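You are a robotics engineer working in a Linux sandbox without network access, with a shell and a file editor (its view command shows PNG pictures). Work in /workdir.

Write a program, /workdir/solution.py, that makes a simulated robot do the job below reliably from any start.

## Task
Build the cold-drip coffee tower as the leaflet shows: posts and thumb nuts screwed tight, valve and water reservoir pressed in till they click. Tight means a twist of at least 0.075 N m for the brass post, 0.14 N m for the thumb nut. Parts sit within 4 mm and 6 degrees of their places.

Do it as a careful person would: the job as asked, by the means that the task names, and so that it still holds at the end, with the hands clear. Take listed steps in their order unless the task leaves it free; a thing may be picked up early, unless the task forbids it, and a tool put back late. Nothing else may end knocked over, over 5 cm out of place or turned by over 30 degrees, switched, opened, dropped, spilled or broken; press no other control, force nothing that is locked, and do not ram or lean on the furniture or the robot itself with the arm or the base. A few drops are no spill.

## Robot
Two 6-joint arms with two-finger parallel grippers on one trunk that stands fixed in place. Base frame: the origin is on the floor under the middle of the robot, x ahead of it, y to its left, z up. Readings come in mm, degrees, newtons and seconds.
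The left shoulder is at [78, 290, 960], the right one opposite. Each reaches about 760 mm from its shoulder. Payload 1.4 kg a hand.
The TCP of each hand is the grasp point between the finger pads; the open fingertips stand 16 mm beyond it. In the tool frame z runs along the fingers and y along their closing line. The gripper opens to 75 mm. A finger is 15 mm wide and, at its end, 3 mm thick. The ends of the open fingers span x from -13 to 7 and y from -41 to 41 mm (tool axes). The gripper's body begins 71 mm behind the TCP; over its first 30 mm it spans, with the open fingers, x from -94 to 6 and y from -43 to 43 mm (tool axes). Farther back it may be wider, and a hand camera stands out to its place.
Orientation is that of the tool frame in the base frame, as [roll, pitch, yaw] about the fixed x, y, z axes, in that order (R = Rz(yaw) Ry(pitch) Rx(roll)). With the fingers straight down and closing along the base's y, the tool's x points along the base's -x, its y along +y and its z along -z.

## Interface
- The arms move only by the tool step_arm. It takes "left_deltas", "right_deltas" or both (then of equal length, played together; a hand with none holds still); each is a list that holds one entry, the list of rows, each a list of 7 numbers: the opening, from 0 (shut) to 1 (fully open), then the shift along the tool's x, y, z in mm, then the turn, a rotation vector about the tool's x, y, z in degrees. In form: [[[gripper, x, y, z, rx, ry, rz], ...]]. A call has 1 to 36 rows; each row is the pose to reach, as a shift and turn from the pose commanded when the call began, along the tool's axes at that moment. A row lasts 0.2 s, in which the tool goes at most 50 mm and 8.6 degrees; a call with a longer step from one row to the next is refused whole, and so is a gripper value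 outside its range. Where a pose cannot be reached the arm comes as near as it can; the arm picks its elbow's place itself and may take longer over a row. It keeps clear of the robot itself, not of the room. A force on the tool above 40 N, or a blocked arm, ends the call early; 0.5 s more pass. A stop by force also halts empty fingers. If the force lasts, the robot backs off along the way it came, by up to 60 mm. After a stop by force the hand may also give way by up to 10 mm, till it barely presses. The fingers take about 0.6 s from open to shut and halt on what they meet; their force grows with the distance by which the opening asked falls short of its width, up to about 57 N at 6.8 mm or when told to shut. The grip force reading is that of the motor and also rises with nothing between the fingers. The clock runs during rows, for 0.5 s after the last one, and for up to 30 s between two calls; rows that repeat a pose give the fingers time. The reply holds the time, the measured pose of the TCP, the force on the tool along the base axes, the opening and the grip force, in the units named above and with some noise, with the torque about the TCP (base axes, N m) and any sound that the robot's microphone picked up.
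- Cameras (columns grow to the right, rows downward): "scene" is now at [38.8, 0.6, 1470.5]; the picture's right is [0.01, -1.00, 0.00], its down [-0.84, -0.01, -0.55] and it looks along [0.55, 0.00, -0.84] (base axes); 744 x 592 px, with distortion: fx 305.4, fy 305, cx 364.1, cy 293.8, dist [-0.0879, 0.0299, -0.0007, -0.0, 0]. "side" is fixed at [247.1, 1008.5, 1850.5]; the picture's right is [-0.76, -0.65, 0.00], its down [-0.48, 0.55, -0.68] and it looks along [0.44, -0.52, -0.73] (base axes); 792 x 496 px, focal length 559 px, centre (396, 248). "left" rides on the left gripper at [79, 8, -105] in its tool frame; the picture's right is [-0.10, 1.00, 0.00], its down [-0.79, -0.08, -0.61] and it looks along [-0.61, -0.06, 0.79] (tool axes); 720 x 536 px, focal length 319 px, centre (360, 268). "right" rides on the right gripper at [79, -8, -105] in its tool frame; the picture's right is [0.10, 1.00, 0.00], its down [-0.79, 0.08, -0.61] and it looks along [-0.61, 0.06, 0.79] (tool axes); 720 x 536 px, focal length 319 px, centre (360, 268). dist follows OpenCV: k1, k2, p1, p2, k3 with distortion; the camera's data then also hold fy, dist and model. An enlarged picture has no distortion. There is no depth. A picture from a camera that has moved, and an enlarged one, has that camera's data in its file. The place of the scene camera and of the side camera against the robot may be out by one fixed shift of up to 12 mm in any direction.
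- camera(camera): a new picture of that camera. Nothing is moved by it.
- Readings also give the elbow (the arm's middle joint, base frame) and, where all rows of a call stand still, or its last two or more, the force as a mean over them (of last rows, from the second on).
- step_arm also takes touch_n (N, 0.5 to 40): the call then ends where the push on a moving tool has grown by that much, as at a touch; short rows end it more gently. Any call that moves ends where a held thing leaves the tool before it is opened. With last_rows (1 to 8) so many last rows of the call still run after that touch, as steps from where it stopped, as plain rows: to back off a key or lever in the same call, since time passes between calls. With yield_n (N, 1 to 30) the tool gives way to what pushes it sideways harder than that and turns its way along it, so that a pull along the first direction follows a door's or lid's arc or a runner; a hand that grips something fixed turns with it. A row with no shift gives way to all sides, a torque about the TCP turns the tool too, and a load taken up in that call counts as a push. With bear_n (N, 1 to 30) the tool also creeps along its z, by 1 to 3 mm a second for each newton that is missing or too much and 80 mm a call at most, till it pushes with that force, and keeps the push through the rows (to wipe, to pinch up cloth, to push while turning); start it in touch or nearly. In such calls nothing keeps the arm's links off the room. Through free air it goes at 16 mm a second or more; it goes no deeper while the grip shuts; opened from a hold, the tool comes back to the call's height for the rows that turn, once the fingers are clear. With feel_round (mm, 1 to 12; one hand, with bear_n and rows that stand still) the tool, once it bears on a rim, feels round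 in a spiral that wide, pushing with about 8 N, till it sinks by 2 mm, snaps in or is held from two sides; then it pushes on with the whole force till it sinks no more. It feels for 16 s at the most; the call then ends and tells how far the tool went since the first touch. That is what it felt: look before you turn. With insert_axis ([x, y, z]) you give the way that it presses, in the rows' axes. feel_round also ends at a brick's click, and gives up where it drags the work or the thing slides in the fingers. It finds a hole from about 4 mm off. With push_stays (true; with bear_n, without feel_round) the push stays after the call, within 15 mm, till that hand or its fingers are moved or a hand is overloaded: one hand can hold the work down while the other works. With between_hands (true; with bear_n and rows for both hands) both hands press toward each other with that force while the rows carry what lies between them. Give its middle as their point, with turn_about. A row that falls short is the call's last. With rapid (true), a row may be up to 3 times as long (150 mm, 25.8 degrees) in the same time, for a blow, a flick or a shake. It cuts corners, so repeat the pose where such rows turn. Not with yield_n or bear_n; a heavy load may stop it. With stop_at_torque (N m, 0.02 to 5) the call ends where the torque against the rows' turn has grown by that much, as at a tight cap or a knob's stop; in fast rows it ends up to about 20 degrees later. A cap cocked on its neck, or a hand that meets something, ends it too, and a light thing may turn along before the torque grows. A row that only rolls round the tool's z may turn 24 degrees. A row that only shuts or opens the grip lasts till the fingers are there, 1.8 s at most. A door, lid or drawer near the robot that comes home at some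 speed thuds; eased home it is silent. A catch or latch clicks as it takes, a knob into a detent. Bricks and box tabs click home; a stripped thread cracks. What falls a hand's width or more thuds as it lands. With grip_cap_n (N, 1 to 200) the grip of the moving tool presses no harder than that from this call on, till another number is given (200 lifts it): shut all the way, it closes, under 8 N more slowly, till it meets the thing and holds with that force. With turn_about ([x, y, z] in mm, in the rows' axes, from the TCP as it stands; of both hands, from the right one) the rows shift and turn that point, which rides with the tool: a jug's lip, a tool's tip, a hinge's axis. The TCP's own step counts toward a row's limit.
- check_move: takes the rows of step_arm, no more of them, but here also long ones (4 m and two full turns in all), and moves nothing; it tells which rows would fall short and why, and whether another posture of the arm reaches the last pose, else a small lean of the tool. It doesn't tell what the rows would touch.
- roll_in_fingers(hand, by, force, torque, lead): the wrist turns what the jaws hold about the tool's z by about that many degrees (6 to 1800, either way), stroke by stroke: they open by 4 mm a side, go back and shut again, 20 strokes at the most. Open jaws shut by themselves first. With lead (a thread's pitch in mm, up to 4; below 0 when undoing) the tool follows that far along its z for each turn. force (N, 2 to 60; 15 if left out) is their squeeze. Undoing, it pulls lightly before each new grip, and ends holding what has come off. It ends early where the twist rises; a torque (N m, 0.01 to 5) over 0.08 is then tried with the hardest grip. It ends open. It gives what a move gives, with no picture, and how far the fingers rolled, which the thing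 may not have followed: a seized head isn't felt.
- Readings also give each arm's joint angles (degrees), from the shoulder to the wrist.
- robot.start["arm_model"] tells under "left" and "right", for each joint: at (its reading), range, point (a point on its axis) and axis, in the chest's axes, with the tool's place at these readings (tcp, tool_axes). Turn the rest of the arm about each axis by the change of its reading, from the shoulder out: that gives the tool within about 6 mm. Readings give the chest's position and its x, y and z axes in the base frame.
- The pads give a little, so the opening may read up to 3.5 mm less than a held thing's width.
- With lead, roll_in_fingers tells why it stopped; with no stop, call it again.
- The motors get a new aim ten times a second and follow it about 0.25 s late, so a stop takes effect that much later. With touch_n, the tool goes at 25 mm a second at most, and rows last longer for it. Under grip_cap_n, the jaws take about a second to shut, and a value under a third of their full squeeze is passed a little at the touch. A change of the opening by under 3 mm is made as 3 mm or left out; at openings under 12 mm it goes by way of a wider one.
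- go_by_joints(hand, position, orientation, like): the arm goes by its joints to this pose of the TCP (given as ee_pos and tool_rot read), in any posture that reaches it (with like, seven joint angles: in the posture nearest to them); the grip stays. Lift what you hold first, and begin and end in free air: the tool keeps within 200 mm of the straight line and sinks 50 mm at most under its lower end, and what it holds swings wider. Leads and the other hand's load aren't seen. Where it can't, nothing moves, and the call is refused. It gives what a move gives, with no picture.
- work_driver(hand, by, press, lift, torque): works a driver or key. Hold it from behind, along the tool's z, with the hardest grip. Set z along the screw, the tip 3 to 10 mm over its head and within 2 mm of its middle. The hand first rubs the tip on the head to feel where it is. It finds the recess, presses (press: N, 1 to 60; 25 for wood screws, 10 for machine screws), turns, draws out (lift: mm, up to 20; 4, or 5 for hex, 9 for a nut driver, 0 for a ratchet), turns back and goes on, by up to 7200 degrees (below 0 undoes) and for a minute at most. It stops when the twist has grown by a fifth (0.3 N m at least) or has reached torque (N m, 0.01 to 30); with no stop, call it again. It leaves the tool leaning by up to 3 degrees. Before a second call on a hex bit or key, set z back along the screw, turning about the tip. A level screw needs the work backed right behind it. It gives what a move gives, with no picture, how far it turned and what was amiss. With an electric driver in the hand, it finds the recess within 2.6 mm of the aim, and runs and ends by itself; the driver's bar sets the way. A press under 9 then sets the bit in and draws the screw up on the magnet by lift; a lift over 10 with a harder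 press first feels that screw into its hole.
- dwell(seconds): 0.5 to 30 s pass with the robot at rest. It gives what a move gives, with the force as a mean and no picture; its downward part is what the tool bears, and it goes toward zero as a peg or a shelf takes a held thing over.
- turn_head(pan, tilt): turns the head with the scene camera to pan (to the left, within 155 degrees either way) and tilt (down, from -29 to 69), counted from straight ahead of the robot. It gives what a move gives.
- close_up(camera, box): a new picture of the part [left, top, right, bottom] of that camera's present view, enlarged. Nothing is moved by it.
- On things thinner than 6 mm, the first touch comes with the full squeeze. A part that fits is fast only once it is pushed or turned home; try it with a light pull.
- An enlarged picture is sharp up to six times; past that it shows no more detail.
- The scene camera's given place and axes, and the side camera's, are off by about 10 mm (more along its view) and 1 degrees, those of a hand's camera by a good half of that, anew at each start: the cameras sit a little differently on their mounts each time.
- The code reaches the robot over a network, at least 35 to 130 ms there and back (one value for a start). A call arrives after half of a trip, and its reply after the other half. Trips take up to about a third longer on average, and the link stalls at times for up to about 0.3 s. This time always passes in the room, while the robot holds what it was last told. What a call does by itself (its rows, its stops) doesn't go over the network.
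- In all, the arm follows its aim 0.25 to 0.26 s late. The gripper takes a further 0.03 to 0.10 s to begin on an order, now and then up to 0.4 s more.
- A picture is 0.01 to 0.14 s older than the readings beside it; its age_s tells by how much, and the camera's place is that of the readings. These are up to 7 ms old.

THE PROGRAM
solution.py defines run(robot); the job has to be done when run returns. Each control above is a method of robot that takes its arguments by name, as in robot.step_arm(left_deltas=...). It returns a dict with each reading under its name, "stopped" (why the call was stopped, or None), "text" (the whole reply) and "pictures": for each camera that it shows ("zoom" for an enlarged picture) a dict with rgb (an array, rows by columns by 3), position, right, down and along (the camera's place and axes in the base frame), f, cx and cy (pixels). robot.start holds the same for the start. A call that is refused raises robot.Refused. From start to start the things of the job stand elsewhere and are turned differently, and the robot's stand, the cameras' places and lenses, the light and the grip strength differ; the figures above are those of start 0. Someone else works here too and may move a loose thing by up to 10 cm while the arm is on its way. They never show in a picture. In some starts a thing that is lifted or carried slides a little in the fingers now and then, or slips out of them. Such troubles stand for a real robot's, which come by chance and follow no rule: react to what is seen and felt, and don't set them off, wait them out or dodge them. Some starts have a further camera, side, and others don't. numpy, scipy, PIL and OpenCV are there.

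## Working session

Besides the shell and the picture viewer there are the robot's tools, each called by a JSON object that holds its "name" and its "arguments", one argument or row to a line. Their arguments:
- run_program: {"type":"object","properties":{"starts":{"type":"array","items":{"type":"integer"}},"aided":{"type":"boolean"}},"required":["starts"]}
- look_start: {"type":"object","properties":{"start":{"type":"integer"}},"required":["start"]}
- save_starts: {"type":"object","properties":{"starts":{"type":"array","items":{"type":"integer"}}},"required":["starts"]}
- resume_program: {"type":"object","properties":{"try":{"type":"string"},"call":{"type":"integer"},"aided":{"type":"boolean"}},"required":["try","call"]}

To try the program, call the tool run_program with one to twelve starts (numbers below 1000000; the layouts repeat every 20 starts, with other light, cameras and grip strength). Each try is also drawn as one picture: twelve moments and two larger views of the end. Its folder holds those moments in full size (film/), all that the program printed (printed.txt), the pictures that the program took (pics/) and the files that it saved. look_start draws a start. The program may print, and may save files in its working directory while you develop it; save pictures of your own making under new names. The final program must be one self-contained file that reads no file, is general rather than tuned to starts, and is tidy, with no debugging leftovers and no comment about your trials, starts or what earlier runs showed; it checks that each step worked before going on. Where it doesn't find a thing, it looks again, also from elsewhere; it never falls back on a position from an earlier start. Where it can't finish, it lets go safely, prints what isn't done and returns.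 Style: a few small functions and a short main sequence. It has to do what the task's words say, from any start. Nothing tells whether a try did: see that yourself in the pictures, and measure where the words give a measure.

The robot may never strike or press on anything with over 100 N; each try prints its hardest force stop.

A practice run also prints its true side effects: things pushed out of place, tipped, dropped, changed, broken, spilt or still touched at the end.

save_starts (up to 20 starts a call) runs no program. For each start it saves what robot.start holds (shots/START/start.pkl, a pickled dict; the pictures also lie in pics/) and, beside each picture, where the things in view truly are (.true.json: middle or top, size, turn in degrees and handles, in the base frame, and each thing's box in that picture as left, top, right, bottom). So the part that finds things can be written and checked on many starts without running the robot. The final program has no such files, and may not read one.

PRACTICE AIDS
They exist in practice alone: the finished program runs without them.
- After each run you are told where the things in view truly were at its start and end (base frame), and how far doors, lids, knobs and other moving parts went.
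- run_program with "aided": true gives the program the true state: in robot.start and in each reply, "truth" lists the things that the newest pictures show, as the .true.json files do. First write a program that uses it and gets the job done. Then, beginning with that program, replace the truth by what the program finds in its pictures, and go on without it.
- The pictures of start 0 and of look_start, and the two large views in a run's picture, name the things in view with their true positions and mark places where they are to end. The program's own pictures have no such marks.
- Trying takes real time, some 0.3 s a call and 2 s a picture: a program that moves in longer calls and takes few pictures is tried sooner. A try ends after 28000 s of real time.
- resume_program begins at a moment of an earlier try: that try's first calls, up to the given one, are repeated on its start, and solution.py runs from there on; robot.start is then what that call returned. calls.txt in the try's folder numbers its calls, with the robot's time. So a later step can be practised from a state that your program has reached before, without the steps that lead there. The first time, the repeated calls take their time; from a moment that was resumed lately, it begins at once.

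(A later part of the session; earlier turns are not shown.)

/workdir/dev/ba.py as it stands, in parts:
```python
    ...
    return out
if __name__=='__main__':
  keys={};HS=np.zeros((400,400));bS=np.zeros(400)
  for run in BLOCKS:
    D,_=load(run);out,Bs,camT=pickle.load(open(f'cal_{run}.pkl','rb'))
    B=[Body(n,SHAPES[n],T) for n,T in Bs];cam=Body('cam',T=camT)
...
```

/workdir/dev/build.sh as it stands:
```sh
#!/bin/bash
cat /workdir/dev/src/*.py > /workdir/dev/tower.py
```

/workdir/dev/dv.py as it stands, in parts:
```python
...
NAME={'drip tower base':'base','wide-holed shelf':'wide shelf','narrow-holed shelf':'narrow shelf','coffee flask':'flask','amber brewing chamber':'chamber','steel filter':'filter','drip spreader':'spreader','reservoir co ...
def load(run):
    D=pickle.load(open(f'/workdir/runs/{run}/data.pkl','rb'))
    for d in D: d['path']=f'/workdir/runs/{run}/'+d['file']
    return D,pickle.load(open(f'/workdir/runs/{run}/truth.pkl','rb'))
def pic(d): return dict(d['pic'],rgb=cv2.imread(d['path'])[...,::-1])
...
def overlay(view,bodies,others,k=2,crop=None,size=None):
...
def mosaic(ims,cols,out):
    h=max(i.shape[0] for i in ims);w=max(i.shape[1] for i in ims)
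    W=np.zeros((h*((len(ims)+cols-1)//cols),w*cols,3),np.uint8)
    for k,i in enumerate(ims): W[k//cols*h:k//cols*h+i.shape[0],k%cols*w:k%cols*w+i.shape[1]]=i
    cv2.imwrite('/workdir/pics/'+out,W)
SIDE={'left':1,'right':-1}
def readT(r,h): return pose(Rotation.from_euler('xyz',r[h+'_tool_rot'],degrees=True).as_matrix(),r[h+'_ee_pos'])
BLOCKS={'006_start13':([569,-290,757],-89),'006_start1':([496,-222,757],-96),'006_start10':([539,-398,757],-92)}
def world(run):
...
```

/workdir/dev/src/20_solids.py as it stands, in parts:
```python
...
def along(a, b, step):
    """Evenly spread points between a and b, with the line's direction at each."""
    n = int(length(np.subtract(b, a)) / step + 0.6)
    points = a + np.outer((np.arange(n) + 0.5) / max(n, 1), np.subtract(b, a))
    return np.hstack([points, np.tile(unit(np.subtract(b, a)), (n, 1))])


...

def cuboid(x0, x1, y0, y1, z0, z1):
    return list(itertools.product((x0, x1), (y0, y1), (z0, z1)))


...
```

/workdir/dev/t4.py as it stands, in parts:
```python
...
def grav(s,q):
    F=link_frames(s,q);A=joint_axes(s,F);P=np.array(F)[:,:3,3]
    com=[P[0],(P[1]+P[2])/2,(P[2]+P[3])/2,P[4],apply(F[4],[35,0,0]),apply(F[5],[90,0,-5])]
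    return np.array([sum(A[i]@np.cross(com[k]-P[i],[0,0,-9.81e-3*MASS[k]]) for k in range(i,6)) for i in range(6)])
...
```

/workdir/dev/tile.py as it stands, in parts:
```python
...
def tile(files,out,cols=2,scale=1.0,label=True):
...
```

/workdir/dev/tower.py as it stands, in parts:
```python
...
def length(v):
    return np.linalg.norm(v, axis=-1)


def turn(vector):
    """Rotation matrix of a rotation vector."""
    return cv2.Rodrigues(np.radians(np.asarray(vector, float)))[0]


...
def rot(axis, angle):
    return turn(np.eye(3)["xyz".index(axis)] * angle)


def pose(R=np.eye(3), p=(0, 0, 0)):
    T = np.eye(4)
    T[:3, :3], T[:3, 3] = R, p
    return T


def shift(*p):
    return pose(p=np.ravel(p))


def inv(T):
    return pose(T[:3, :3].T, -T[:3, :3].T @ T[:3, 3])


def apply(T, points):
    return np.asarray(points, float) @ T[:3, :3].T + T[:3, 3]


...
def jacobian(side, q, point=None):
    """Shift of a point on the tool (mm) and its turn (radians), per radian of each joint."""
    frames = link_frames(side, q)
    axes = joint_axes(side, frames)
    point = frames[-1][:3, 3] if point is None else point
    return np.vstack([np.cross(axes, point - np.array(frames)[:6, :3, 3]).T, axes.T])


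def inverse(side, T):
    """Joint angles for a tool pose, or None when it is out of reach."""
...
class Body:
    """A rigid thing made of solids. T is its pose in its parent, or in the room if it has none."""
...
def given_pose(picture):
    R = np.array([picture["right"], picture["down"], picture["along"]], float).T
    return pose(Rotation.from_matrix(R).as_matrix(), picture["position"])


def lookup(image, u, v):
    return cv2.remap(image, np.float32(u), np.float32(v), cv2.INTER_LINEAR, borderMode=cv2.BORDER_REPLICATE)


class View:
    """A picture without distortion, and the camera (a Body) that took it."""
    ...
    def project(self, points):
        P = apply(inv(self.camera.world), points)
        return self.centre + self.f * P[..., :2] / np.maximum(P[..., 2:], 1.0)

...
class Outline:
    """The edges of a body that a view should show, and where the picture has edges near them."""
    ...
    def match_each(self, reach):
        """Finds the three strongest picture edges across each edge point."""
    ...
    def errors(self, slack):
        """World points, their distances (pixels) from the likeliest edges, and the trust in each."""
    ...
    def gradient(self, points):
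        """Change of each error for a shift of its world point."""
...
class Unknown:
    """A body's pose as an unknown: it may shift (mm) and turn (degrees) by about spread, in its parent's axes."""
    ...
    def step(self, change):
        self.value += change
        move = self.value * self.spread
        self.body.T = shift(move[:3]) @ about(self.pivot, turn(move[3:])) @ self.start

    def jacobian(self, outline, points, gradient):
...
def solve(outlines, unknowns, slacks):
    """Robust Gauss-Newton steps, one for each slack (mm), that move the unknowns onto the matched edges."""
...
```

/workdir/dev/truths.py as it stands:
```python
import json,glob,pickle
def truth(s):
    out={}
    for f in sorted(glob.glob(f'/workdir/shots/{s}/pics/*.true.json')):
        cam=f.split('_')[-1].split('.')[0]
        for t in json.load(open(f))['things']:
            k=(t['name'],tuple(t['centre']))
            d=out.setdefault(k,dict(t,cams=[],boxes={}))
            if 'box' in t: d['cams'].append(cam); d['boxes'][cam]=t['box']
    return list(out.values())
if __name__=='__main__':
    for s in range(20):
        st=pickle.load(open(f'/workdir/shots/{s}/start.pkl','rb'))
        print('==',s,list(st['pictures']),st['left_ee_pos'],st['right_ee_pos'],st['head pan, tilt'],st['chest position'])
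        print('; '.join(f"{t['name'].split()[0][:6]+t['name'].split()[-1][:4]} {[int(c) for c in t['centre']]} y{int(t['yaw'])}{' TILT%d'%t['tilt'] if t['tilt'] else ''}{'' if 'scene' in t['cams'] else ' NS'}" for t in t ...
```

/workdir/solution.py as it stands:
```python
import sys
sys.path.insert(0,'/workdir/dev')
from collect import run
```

```bash
cd /workdir/dev
cat > t7.py <<'EOF'
from dv import *
MT={('006_start13','left'):[7.03,-2.21,-17.02,.28,-.49,-.53],('006_start13','right'):[-6.93,1.53,-2.18,.06,.17,.32],('006_start1','left'):[1.38,1.75,-1.24,.59,.35,0],('006_start1','right'):[2.98,-6.68,3.21,-.25,.16,-.1],('006_start10','left'):[-4.42,-2.13,9.48,-.07,-.08,0],('006_start10','right'):[1.86,-1.32,-.68,-.08,.04,.06]}
def mount(run,h):
    out,_,_=pickle.load(open(f'cal_{run}.pkl','rb'));m=MT[run,h]
    return [o for o in out if o['h']==h][0]['mount']@pose(turn(m[3:]),m[:3])
if __name__=='__main__':
  ims=[]
  for (run,h) in list(MT)[1::2]:
    D,_=load(run);d=[d for d in D if d['tag']=='open' and d['cam']==h][6]
    v=View(pic(d),Body('c',T=mount(run,h)));g=d['read'][h+'_finger_gap']/2
    rgb=(255*(v.rgb[...,::-1]/255.)**.6).astype(np.uint8)
    a,z=np.meshgrid(np.arange(-70,20,.2),np.arange(25,-75,-.2))
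    for P,aa in ((np.dstack([a,0*a+g,z]),a),(np.dstack([a,0*a-g,z]),a),(np.dstack([0*a+5,a+70,z]),a+70),(np.dstack([0*a+5,-a-70,z]),a+70)):
        px=v.project(P);im=lookup(rgb,px[...,0],px[...,1])
        for i in range(0,450,50): im[::3,i]=(0,255,0);cv2.putText(im,'%d'%round(aa[0,i]),(i+1,12),0,.4,(0,0,255))
        for i in range(25,500,50): im[i,::3]=(0,255,0);cv2.putText(im,'%d'%round(z[i,0]),(1,i),0,.4,(0,0,255))
        ims.append(im)
  mosaic(ims,4,'a.png')
EOF
python3 t7.py
```

```text
(no output)
```

View /workdir/pics/a.png

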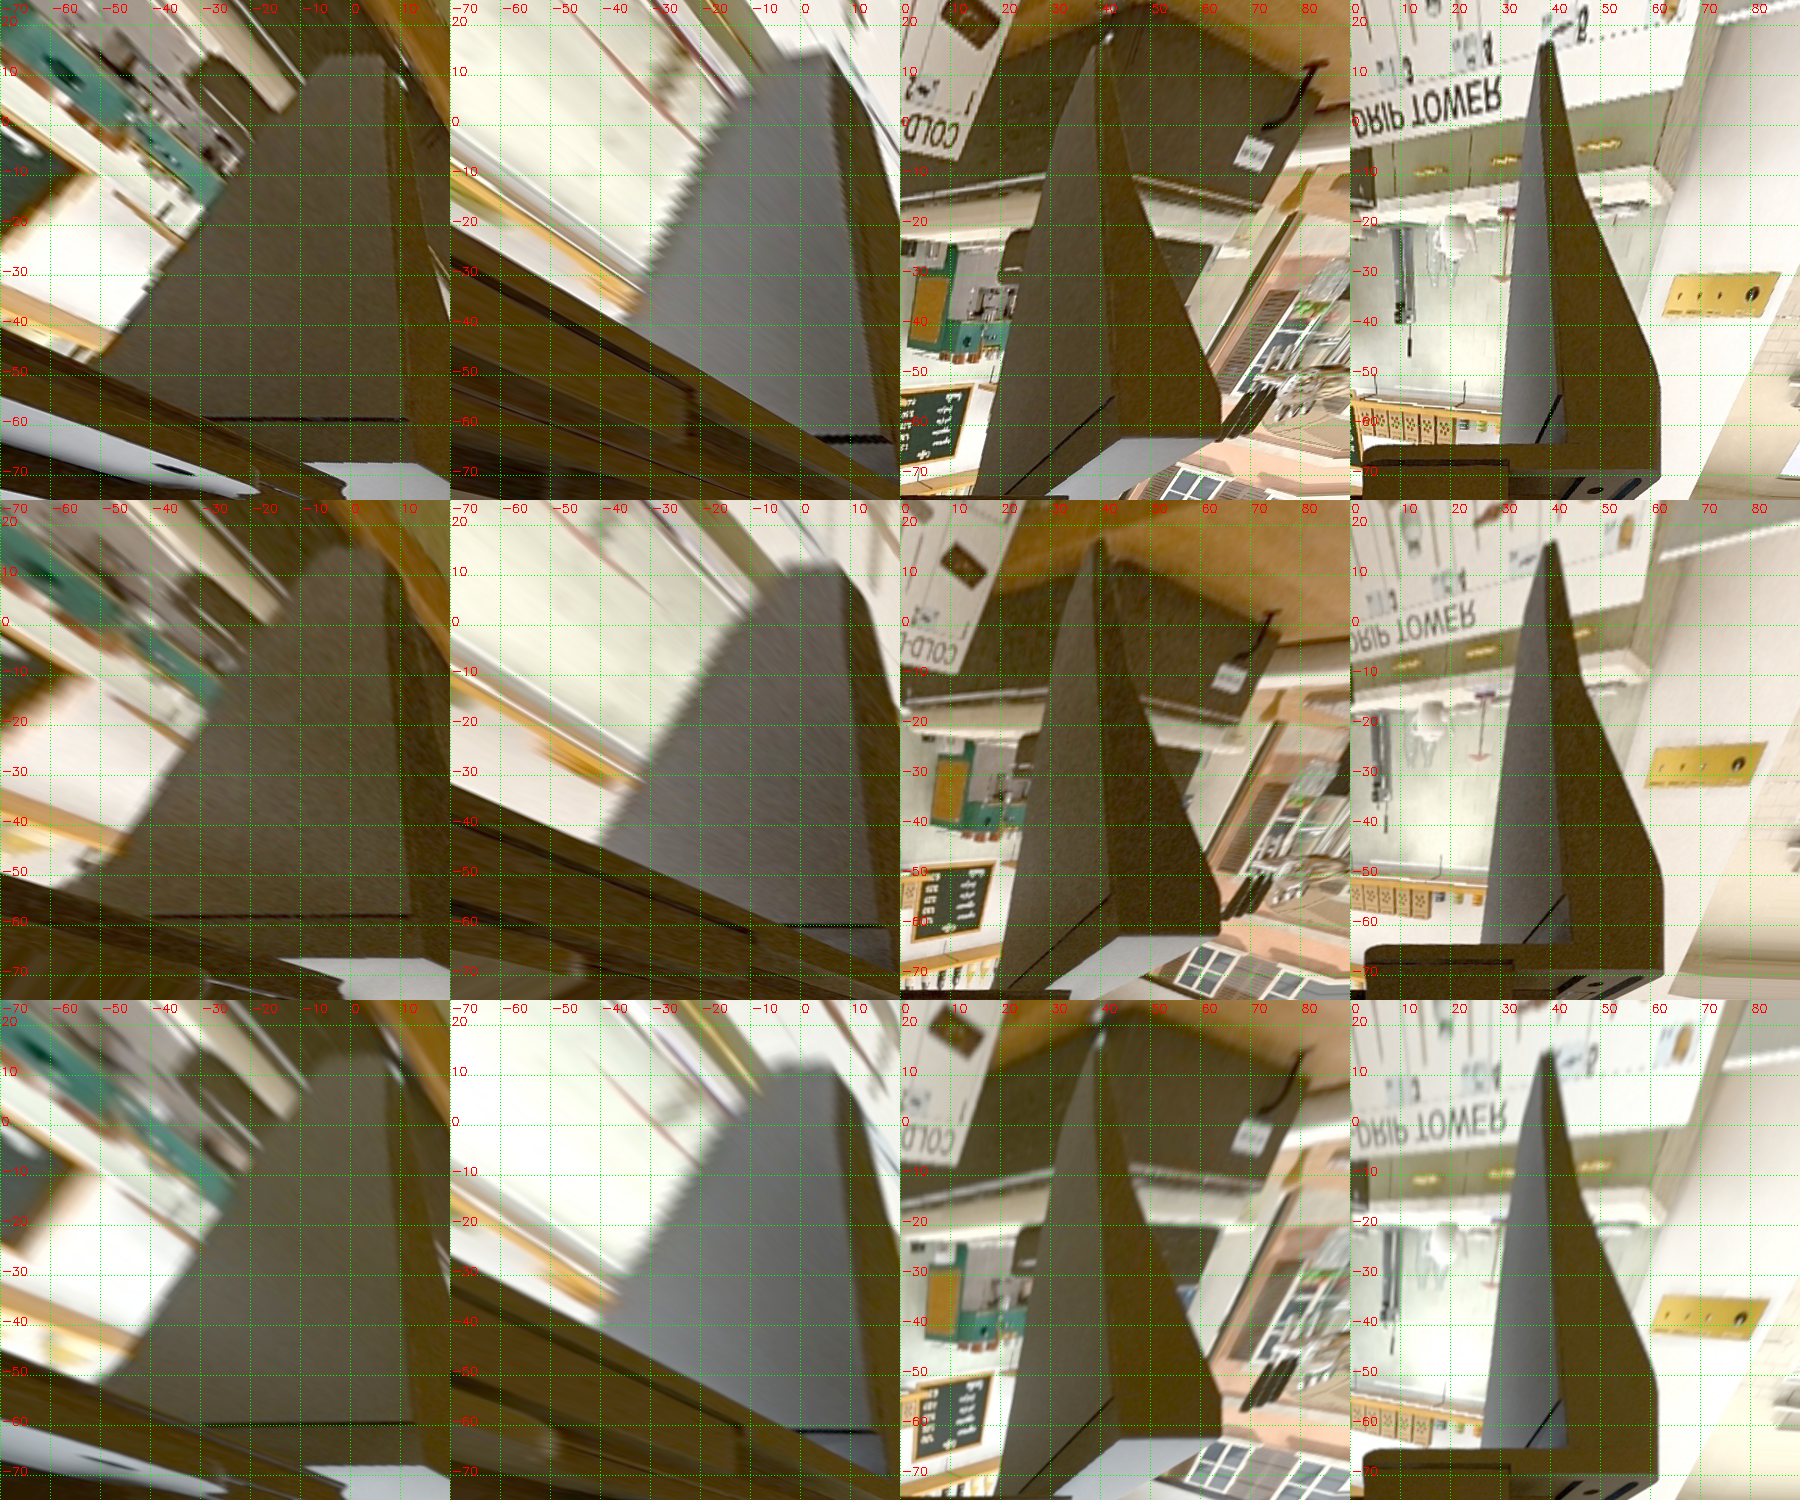

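```bash
cd /workdir/dev; python3 - <<'EOF'
p='src/20_solids.py';s=open(p).read()
s=s.replace('''def cuboid(''','''class Wire:
    """A line of edges that takes up no room."""

    def __init__(self, points):
        self.at, self.points = np.eye(4), np.array(points, float)
        self.box = np.array([self.points.min(0), self.points.max(0)])

    def distance(self, P):
        return np.full(P.shape[:-1], np.inf)

    def edges(self, eye, step):
        return np.vstack([along(a, b, step / 2) for a, b in zip(self.points, self.points[1:])])


def cuboid(''')
open(p,'w').write(s)
EOF
./build.sh; cat > t8.py <<'EOF'
from t7 import *
W0=np.array([(-41,0,-40),(-28,0,-20),(-16.5,0,0),(-8,0,14),(5,.5,15.5),(5.5,3,15),(7.5,7,-10),(10,16,-35),(11.5,21,-52)],float);W=W0.copy()
def fingers(g): return Body('f',[Wire((W+[0,g/2,0])*[1,s,1]) for s in (1,-1)],np.eye(4))
sets=[]
for (run,h) in MT:
    D,_=load(run);c=Body('c',T=mount(run,h))
    ds=[d for d in D if d['tag']=='open' and d['cam']==h][2:]+[d for d in D if d['tag']=='cal' and d['cam']==h][:6]
    sets.append((c,Unknown(c,[1,2,1,.1,.1,.5],(-44,0,-105)),[(View(pic(d),c),d['read'][h+'_finger_gap']) for d in ds]))
N=36;sig=np.tile([3,1.5,1.5],len(W)).reshape(-1,3);sig[:4,1]=.2;sig=sig.ravel()
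for it in range(10):
    H=np.diag(np.r_[np.ones(N),1/sig**2]);b=np.r_[np.concatenate([u.value for _,u,_ in sets]),(W-W0).ravel()/sig**2];ts=[]
    for k,(c,u,V) in enumerate(sets):
        for v,g in V:
            o=Outline(v,fingers(g),[]);o.match_each(3);p,e,t=o.errors(max(2-it*.3,.4));G=o.gradient(p);ts.append(t.mean())
            sg=np.c_[1+0*e,np.sign(p[:,1]),1+0*e];Q=p*sg-[0,g/2,0];A,B=W[:-1],W[1:]
            tt=np.clip(((Q[:,None]-A)*(B-A)).sum(2)/((B-A)**2).sum(1),0,1);kk=length(Q[:,None]-(A+tt[...,None]*(B-A))).argmin(1);tt=tt[np.arange(len(kk)),kk]
            J=np.hstack([u.jacobian(o,p,G)]+[((kk==j)*(1-tt)+(kk==j-1)*tt)[:,None]*G*sg for j in range(len(W))])
            I=np.r_[6*k:6*k+6,N:len(b)];Wt=J.T*t/(.25*o.scale**2+1)*.2;H[np.ix_(I,I)]+=Wt@J;b[I]+=Wt@e
    x=np.linalg.solve(H,-b);W+=x[N:].reshape(-1,3)
    for k,(c,u,V) in enumerate(sets): u.step(x[6*k:6*k+6])
print(np.mean(ts));print(W.round(1).tolist());print(np.array([u.value*u.spread for _,u,_ in sets]))
ims=[overlay(v,[fingers(g)],[],1) for k,i in ((0,1),(0,5),(3,3),(3,4),(4,5),(5,8)) for v,g in [sets[k][2][i]]]
mosaic(ims,3,'a.png')
for h in SIDE:
    Ms=[inv(readT(d['read'],h))@given_pose(d['pic']) for run in BLOCKS for d in load(run)[0] if d['cam']==h]
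    print(h,np.mean(Ms,0).round(4).tolist(),np.std(Ms,0)[:3,3])
EOF
python3 t8.py
```

```text
0.8422811343304102
[[-45.3, 0.7, -40.1], [-33.5, 1.1, -19.4], [-16.7, 0.0, -0.1], [-4.0, -0.0, 14.0], [5.9, 0.2, 14.7], [6.7, 2.7, 14.6], [6.8, 7.5, -12.7], [7.1, 16.5, -34.8], [7.4, 23.0, -51.2]]
[[ 0.59  0.32 -0.2  -0.02 -0.02  0.21]
 [ 0.41  0.11 -0.24  0.01 -0.03 -0.32]
 [ 0.34 -0.01  0.67  0.02  0.01  0.12]
 [-0.27  0.38 -0.02  0.02  0.02  0.15]
 [-0.   -0.18 -0.05 -0.03  0.    0.67]
 [ 0.23 -0.3   0.93 -0.02  0.02  0.39]]
left [[-0.0976, -0.787, -0.6092, 79.2017], [0.9952, -0.0774, -0.0595, 7.65], [-0.0003, -0.6121, 0.7908, -104.3608], [0.0, 0.0, 0.0, 1.0]] [0.75 0.17 0.96]
right [[0.0975, -0.7868, -0.6094, 79.8768], [0.9952, 0.0769, 0.0599, -8.7068], [-0.0003, -0.6124, 0.7906, -104.3678], [0.0, 0.0, 0.0, 1.0]] [0.15 0.21 0.16]
```

View /workdir/pics/a.png

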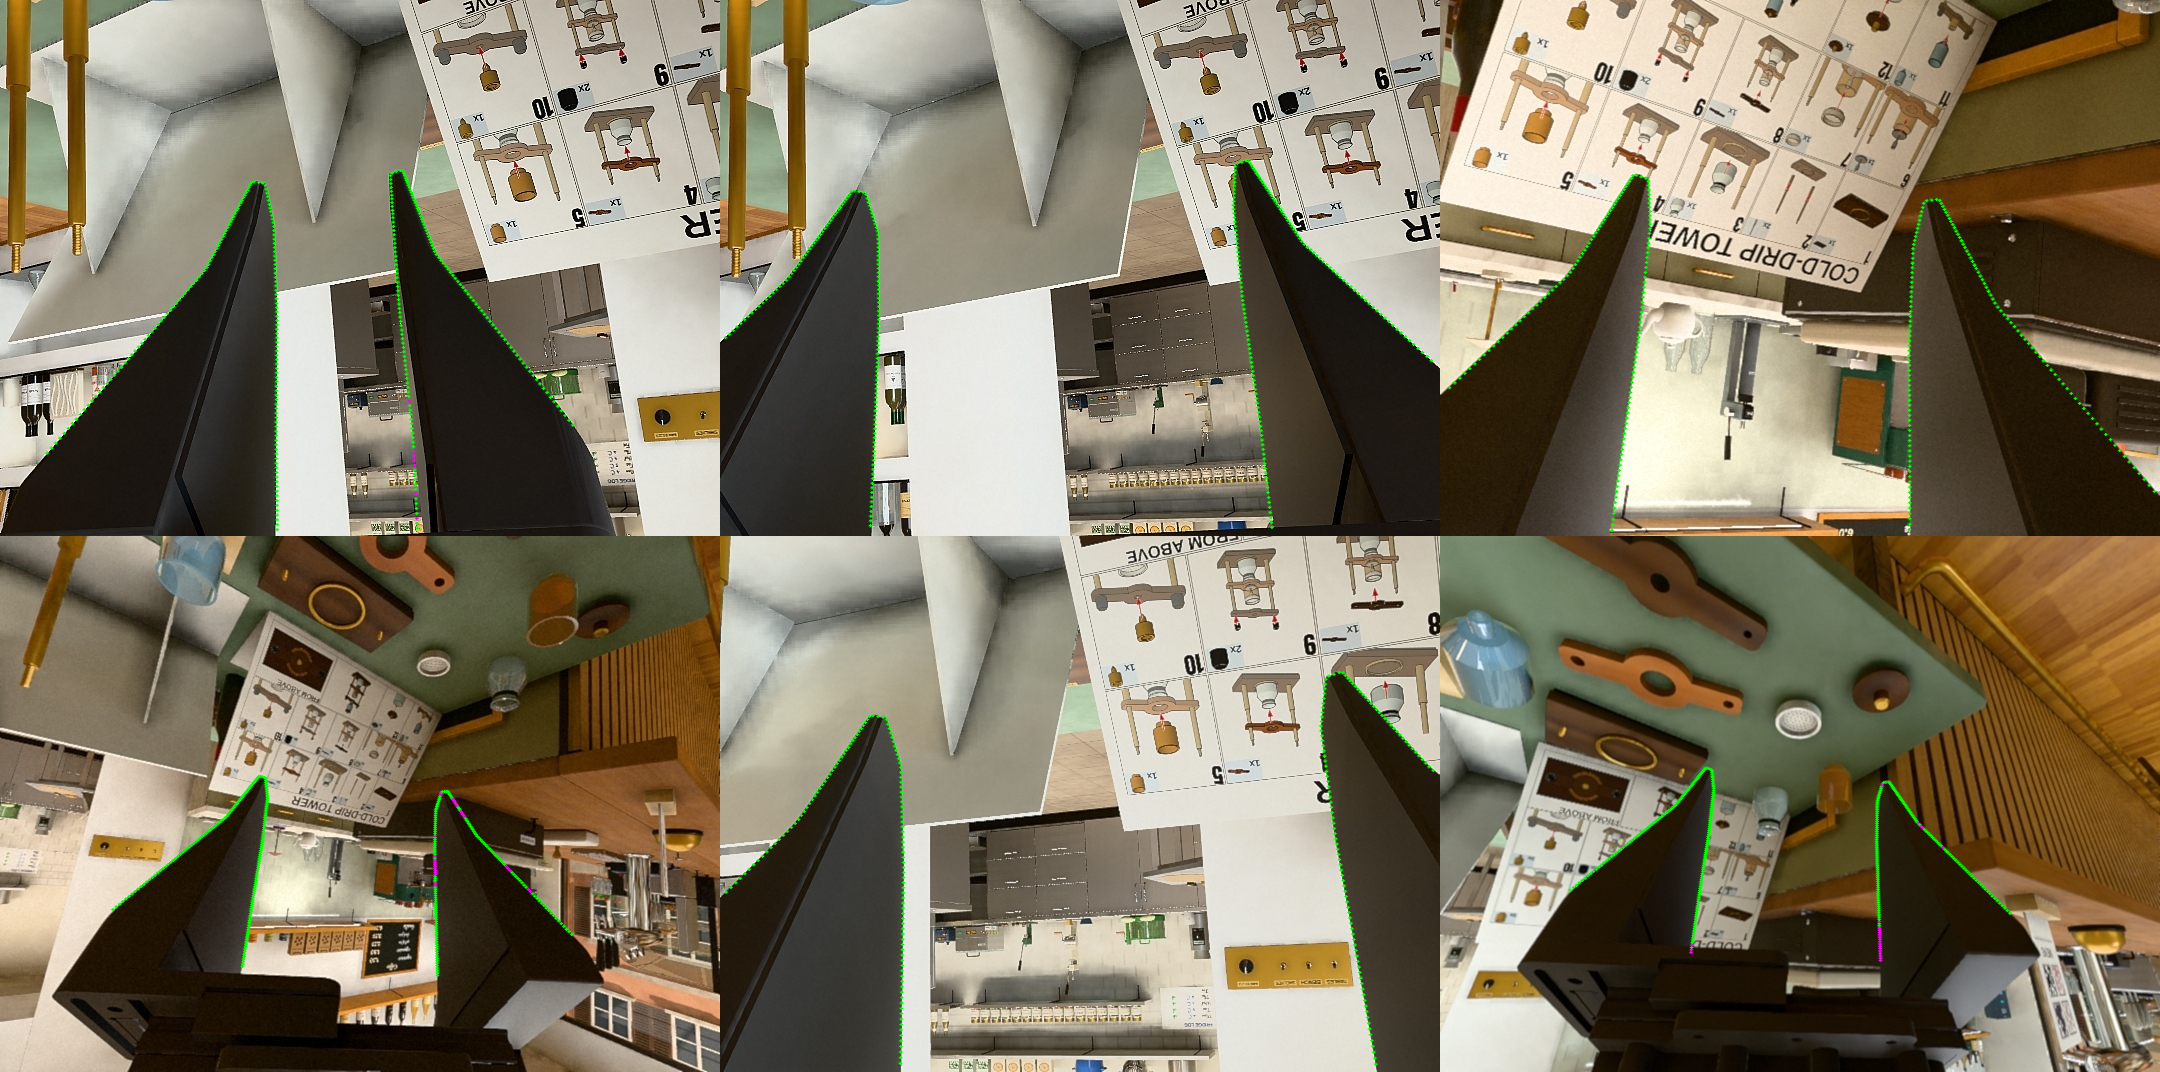

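```bash
cd /workdir/dev; cat >> dv.py <<'EOF'
from truths import truth
def undist(p):
    K=np.array([[p['f'],0,p['cx']-.5],[0,p['fy'],p['cy']-.5],[0,0,1]]);K2=K.copy();K2[1,1]=p['f']
    return dict(p,rgb=cv2.undistort(p['rgb'],K,np.array(p['dist']),None,K2))
EOF
cat > t9.py <<'EOF'
from dv import *
for s in range(20):
    for t in truth(s):
        if t['name'] not in NAME and s in (3,7,13): print(s,{k:t[k] for k in ('name','centre','size','yaw','foot_top_z')})
ims=[]
for run,F in (('006_start13',pose(rot('z',-2),(468,520,0))),('006_start10',pose(rot('z',-8),(507,449,0)))):
    D,_=load(run);out,Bs,camT=pickle.load(open(f'cal_{run}.pkl','rb'))
    v=View(undist(pic(D[0])),Body('c',T=camT));F=F@shift(-150,-580,0)
    for z in ((740,920) if '13' in run else (740,)):
        y,x=np.meshgrid(np.arange(900 if z>800 else 600,200 if z>800 else -800,-1.5),np.arange(900,-200,-1.5))
        px=v.project(apply(F,np.dstack([x,y,0*x+z])));im=lookup(v.rgb[...,::-1].copy(),px[...,0],px[...,1])
        for a in range(-800,901,100):
            i=int(round((y[0,0]-a)/1.5));j=int(round((900-a)/1.5))
            if 0<=i<im.shape[1]: im[::2,i]=(255,0,0);cv2.putText(im,str(a),(i+1,12),0,.4,(0,0,255))
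            if j<im.shape[0]: im[j,::2]=(255,0,0);cv2.putText(im,str(a),(1,j),0,.4,(0,255,255))
        ims.append(im)
mosaic(ims,2,'a.png')
EOF
python3 t9.py
```

```text
3 {'name': 'leaflet', 'centre': [573.0, -424.0, 873.0], 'size': [420.0, 193.0, 265.0], 'yaw': 60.0, 'foot_top_z': [740.0, 1005.0]}
7 {'name': 'menu stand', 'centre': [233.0, 722.0, 1006.0], 'size': [118.0, 36.0, 172.0], 'yaw': -85.0, 'foot_top_z': [920.0, 1092.0]}
7 {'name': 'leaflet', 'centre': [717.0, 393.0, 873.0], 'size': [420.0, 193.0, 265.0], 'yaw': -77.0, 'foot_top_z': [740.0, 1005.0]}
13 {'name': 'menu stand', 'centre': [468.0, 520.0, 1006.0], 'size': [118.0, 36.0, 172.0], 'yaw': -102.0, 'foot_top_z': [920.0, 1092.0]}
```

View /workdir/pics/a.png

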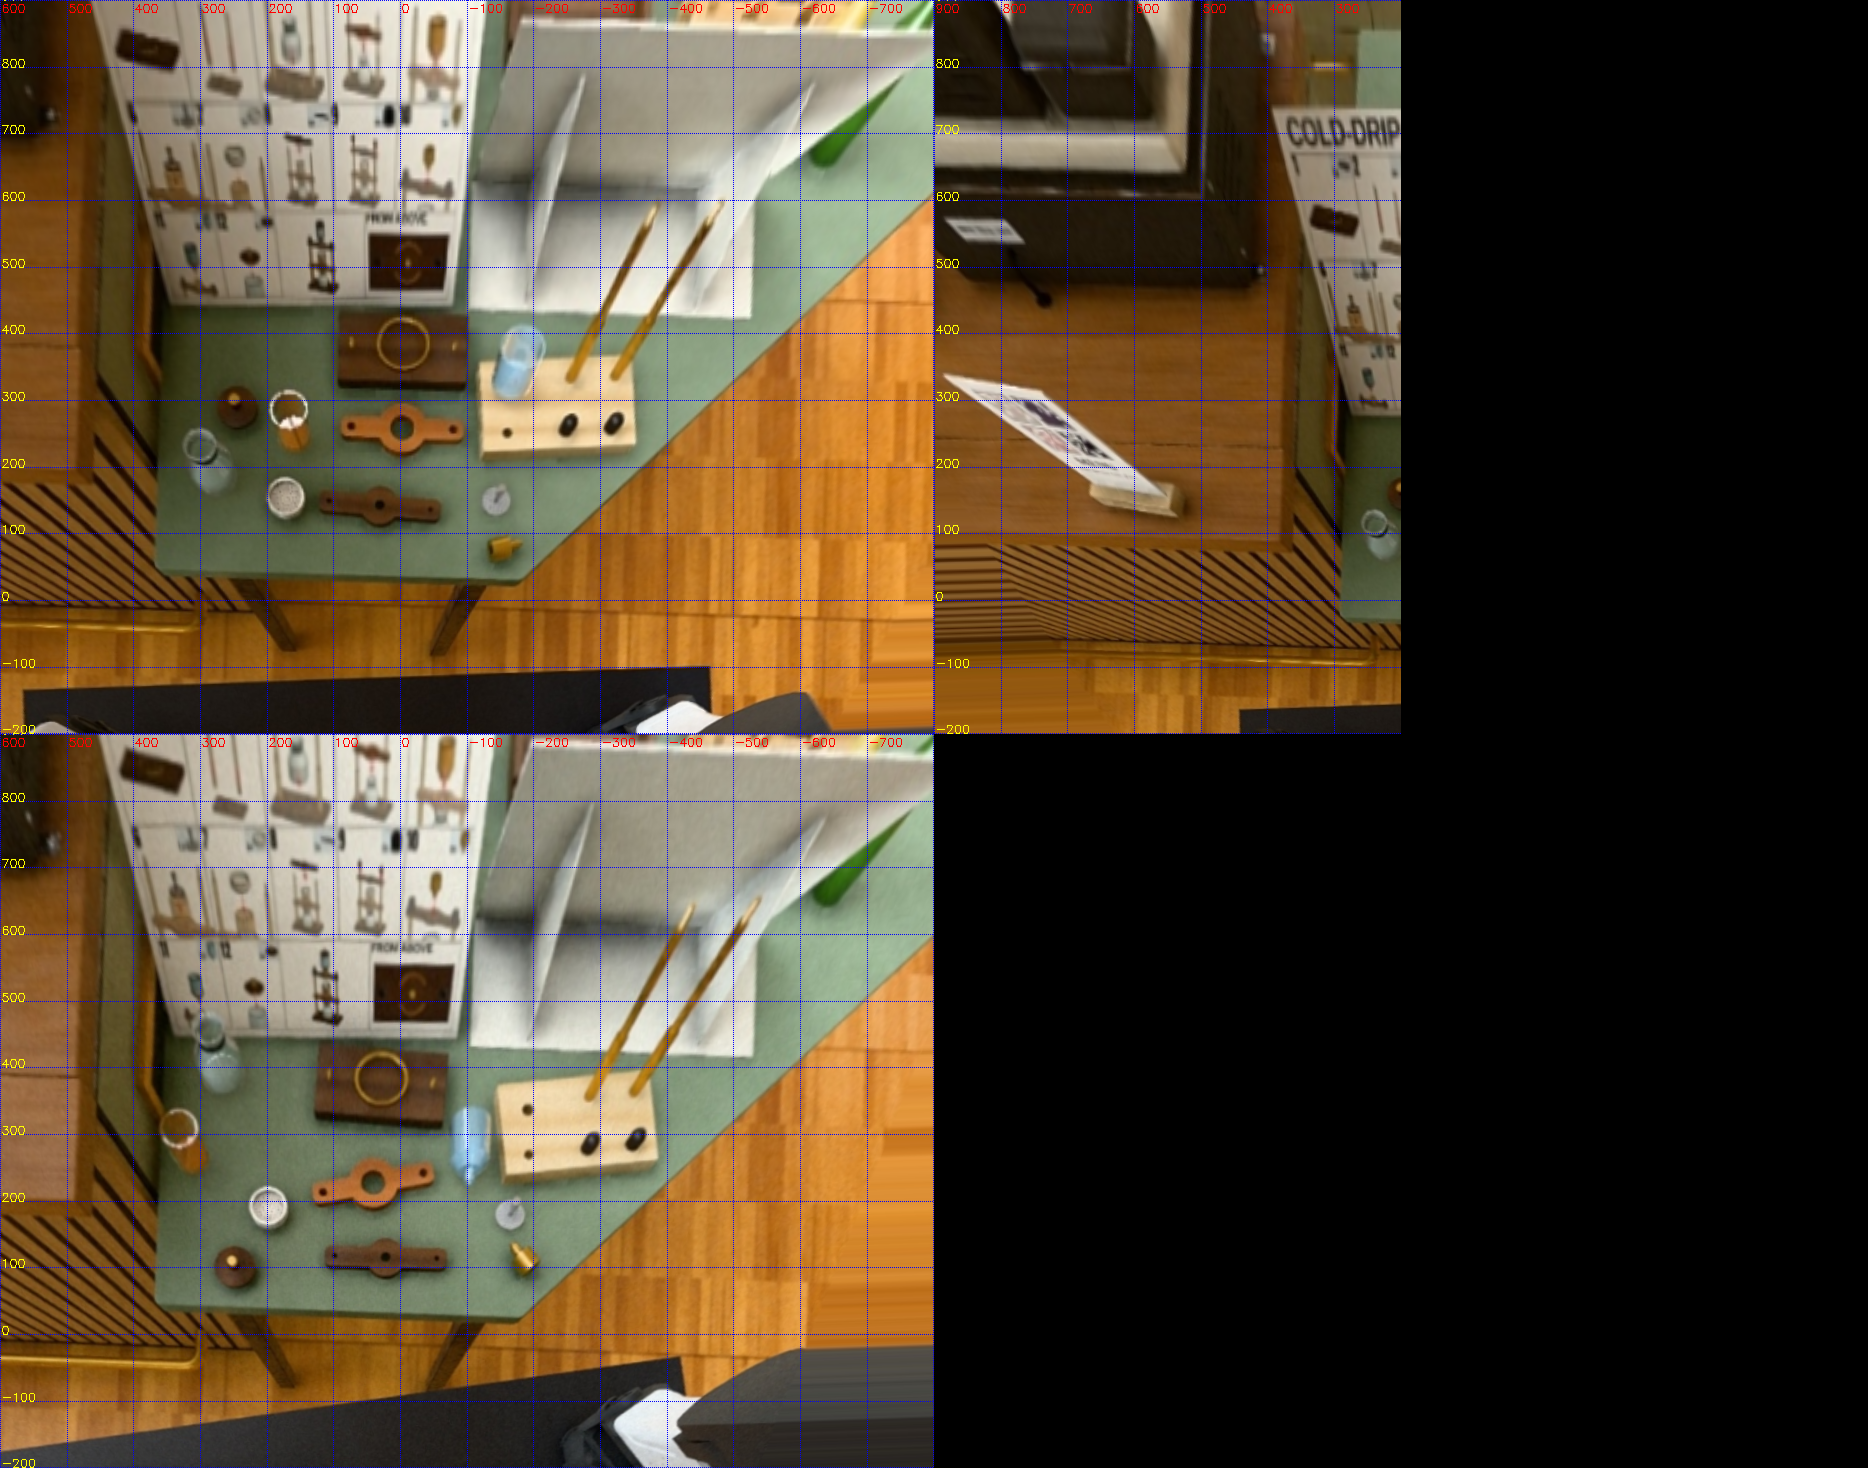

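```bash
cd /workdir/dev
cat > t10.py <<'EOF'
from dv import *
exec(open('t4.py').read().split('for run in')[0])
for run in BLOCKS:
  D,_=load(run)
  for h,s in SIDE.items():
    L=[];Tq=[];G=[];V=[];prev=None
    for d in D:
        if d['tag']!='cal' or d['cam']!=h: continue
        q=inverse(s,readT(d['read'],h));c=inverse(s,d['cmd'][h]);L.append(c-q);G.append(grav(s,q));V.append(c-(prev if prev is not None else c));prev=c
        Tq.append(jacobian(s,q).T@np.r_[np.array(d['read'][h+'_wrist_force'])/1000,d['read'][h+'_ft_torque']])
    L,Tq,G,V=map(np.array,(L,Tq,G,V))
    print(run,h,'K Nm/deg',-(L*Tq).sum(0)/(L*L).sum(0))
    if h=='left':
      for j in range(6):
        m=abs(V[:,j])>3;sg=np.sign(V[m,j]);A=np.c_[sg,sg*abs(G[m,j])*(j in(1,2,3)),G[m,j]*(j in (1,2,3)),1+0*sg];x=np.linalg.lstsq(A,L[m,j])[0]
        print('   ',j,x,(A@x-L[m,j]).std().round(2),'g',G[:,j].min().round(1),G[:,j].max().round(1),'+',L[m,j][sg>0].mean().round(2),'-',L[m,j][sg<0].mean().round(2))
EOF
python3 t10.py
```

```text
006_start13 left K Nm/deg [ 0.33 -0.23  0.64 -0.6  -0.01  0.08]
    0 [ 0.2   0.    0.   -0.01] 0.08 g 0.0 0.0 + 0.18 - -0.21
    1 [ 0.13  0.06  0.06 -0.59] 0.19 g 6.3 11.2 + 0.79 - -0.75
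    2 [-0.97  0.29  0.11 -0.91] 0.32 g 5.2 6.2 + 0.36 - -0.94
    3 [ 0.02  0.44 -0.03  0.22] 0.42 g 0.2 1.5 + 0.47 - -0.31
    4 [ 0.49  0.    0.   -0.02] 0.14 g -0.5 0.2 + 0.47 - -0.52
    5 [0.41 0.   0.   0.04] 0.13 g -0.0 0.0 + 0.45 - -0.36
006_start13 right K Nm/deg [ 0.17 -0.17  0.74 -0.61  0.02  0.09]
006_start1 left K Nm/deg [ 0.07 -0.3   0.6  -0.29  0.02  0.08]
    0 [0.25 0.   0.   0.03] 0.21 g 0.0 0.0 + 0.28 - -0.22
    1 [ 0.09  0.07  0.01 -0.  ] 0.23 g 1.8 11.5 + 0.7 - -0.39
    2 [ 3.75 -0.59  0.47 -2.65] 0.25 g 4.9 6.0 + 0.43 - -0.76
    3 [ 0.23  0.53 -0.17  0.09] 0.18 g -0.1 1.3 + 0.46 - -0.57
    4 [0.44 0.   0.   0.07] 0.19 g -0.6 0.4 + 0.51 - -0.36
    5 [0.32 0.   0.   0.1 ] 0.21 g -0.0 0.0 + 0.41 - -0.22
006_start1 right K Nm/deg [ 0.07 -0.15  0.49 -0.49 -0.    0.06]
006_start10 left K Nm/deg [ 0.35 -0.15  0.6  -0.42 -0.07  0.04]
    0 [0.29 0.   0.   0.01] 0.09 g 0.0 0.0 + 0.3 - -0.27
    1 [ 0.64  0.01  0.01 -0.06] 0.22 g 7.1 11.6 + 0.78 - -0.76
    2 [-0.35  0.16 -0.11  0.24] 0.26 g 5.3 6.2 + 0.2 - -0.91
    3 [-0.16  0.77  0.15  0.23] 0.25 g 0.4 1.4 + 0.71 - -0.25
    4 [0.44 0.   0.   0.05] 0.16 g -0.5 0.2 + 0.49 - -0.39
    5 [0.44 0.   0.   0.03] 0.16 g -0.0 0.0 + 0.47 - -0.42
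006_start10 right K Nm/deg [ 0.25 -0.28  0.66 -0.49 -0.05  0.05]
```

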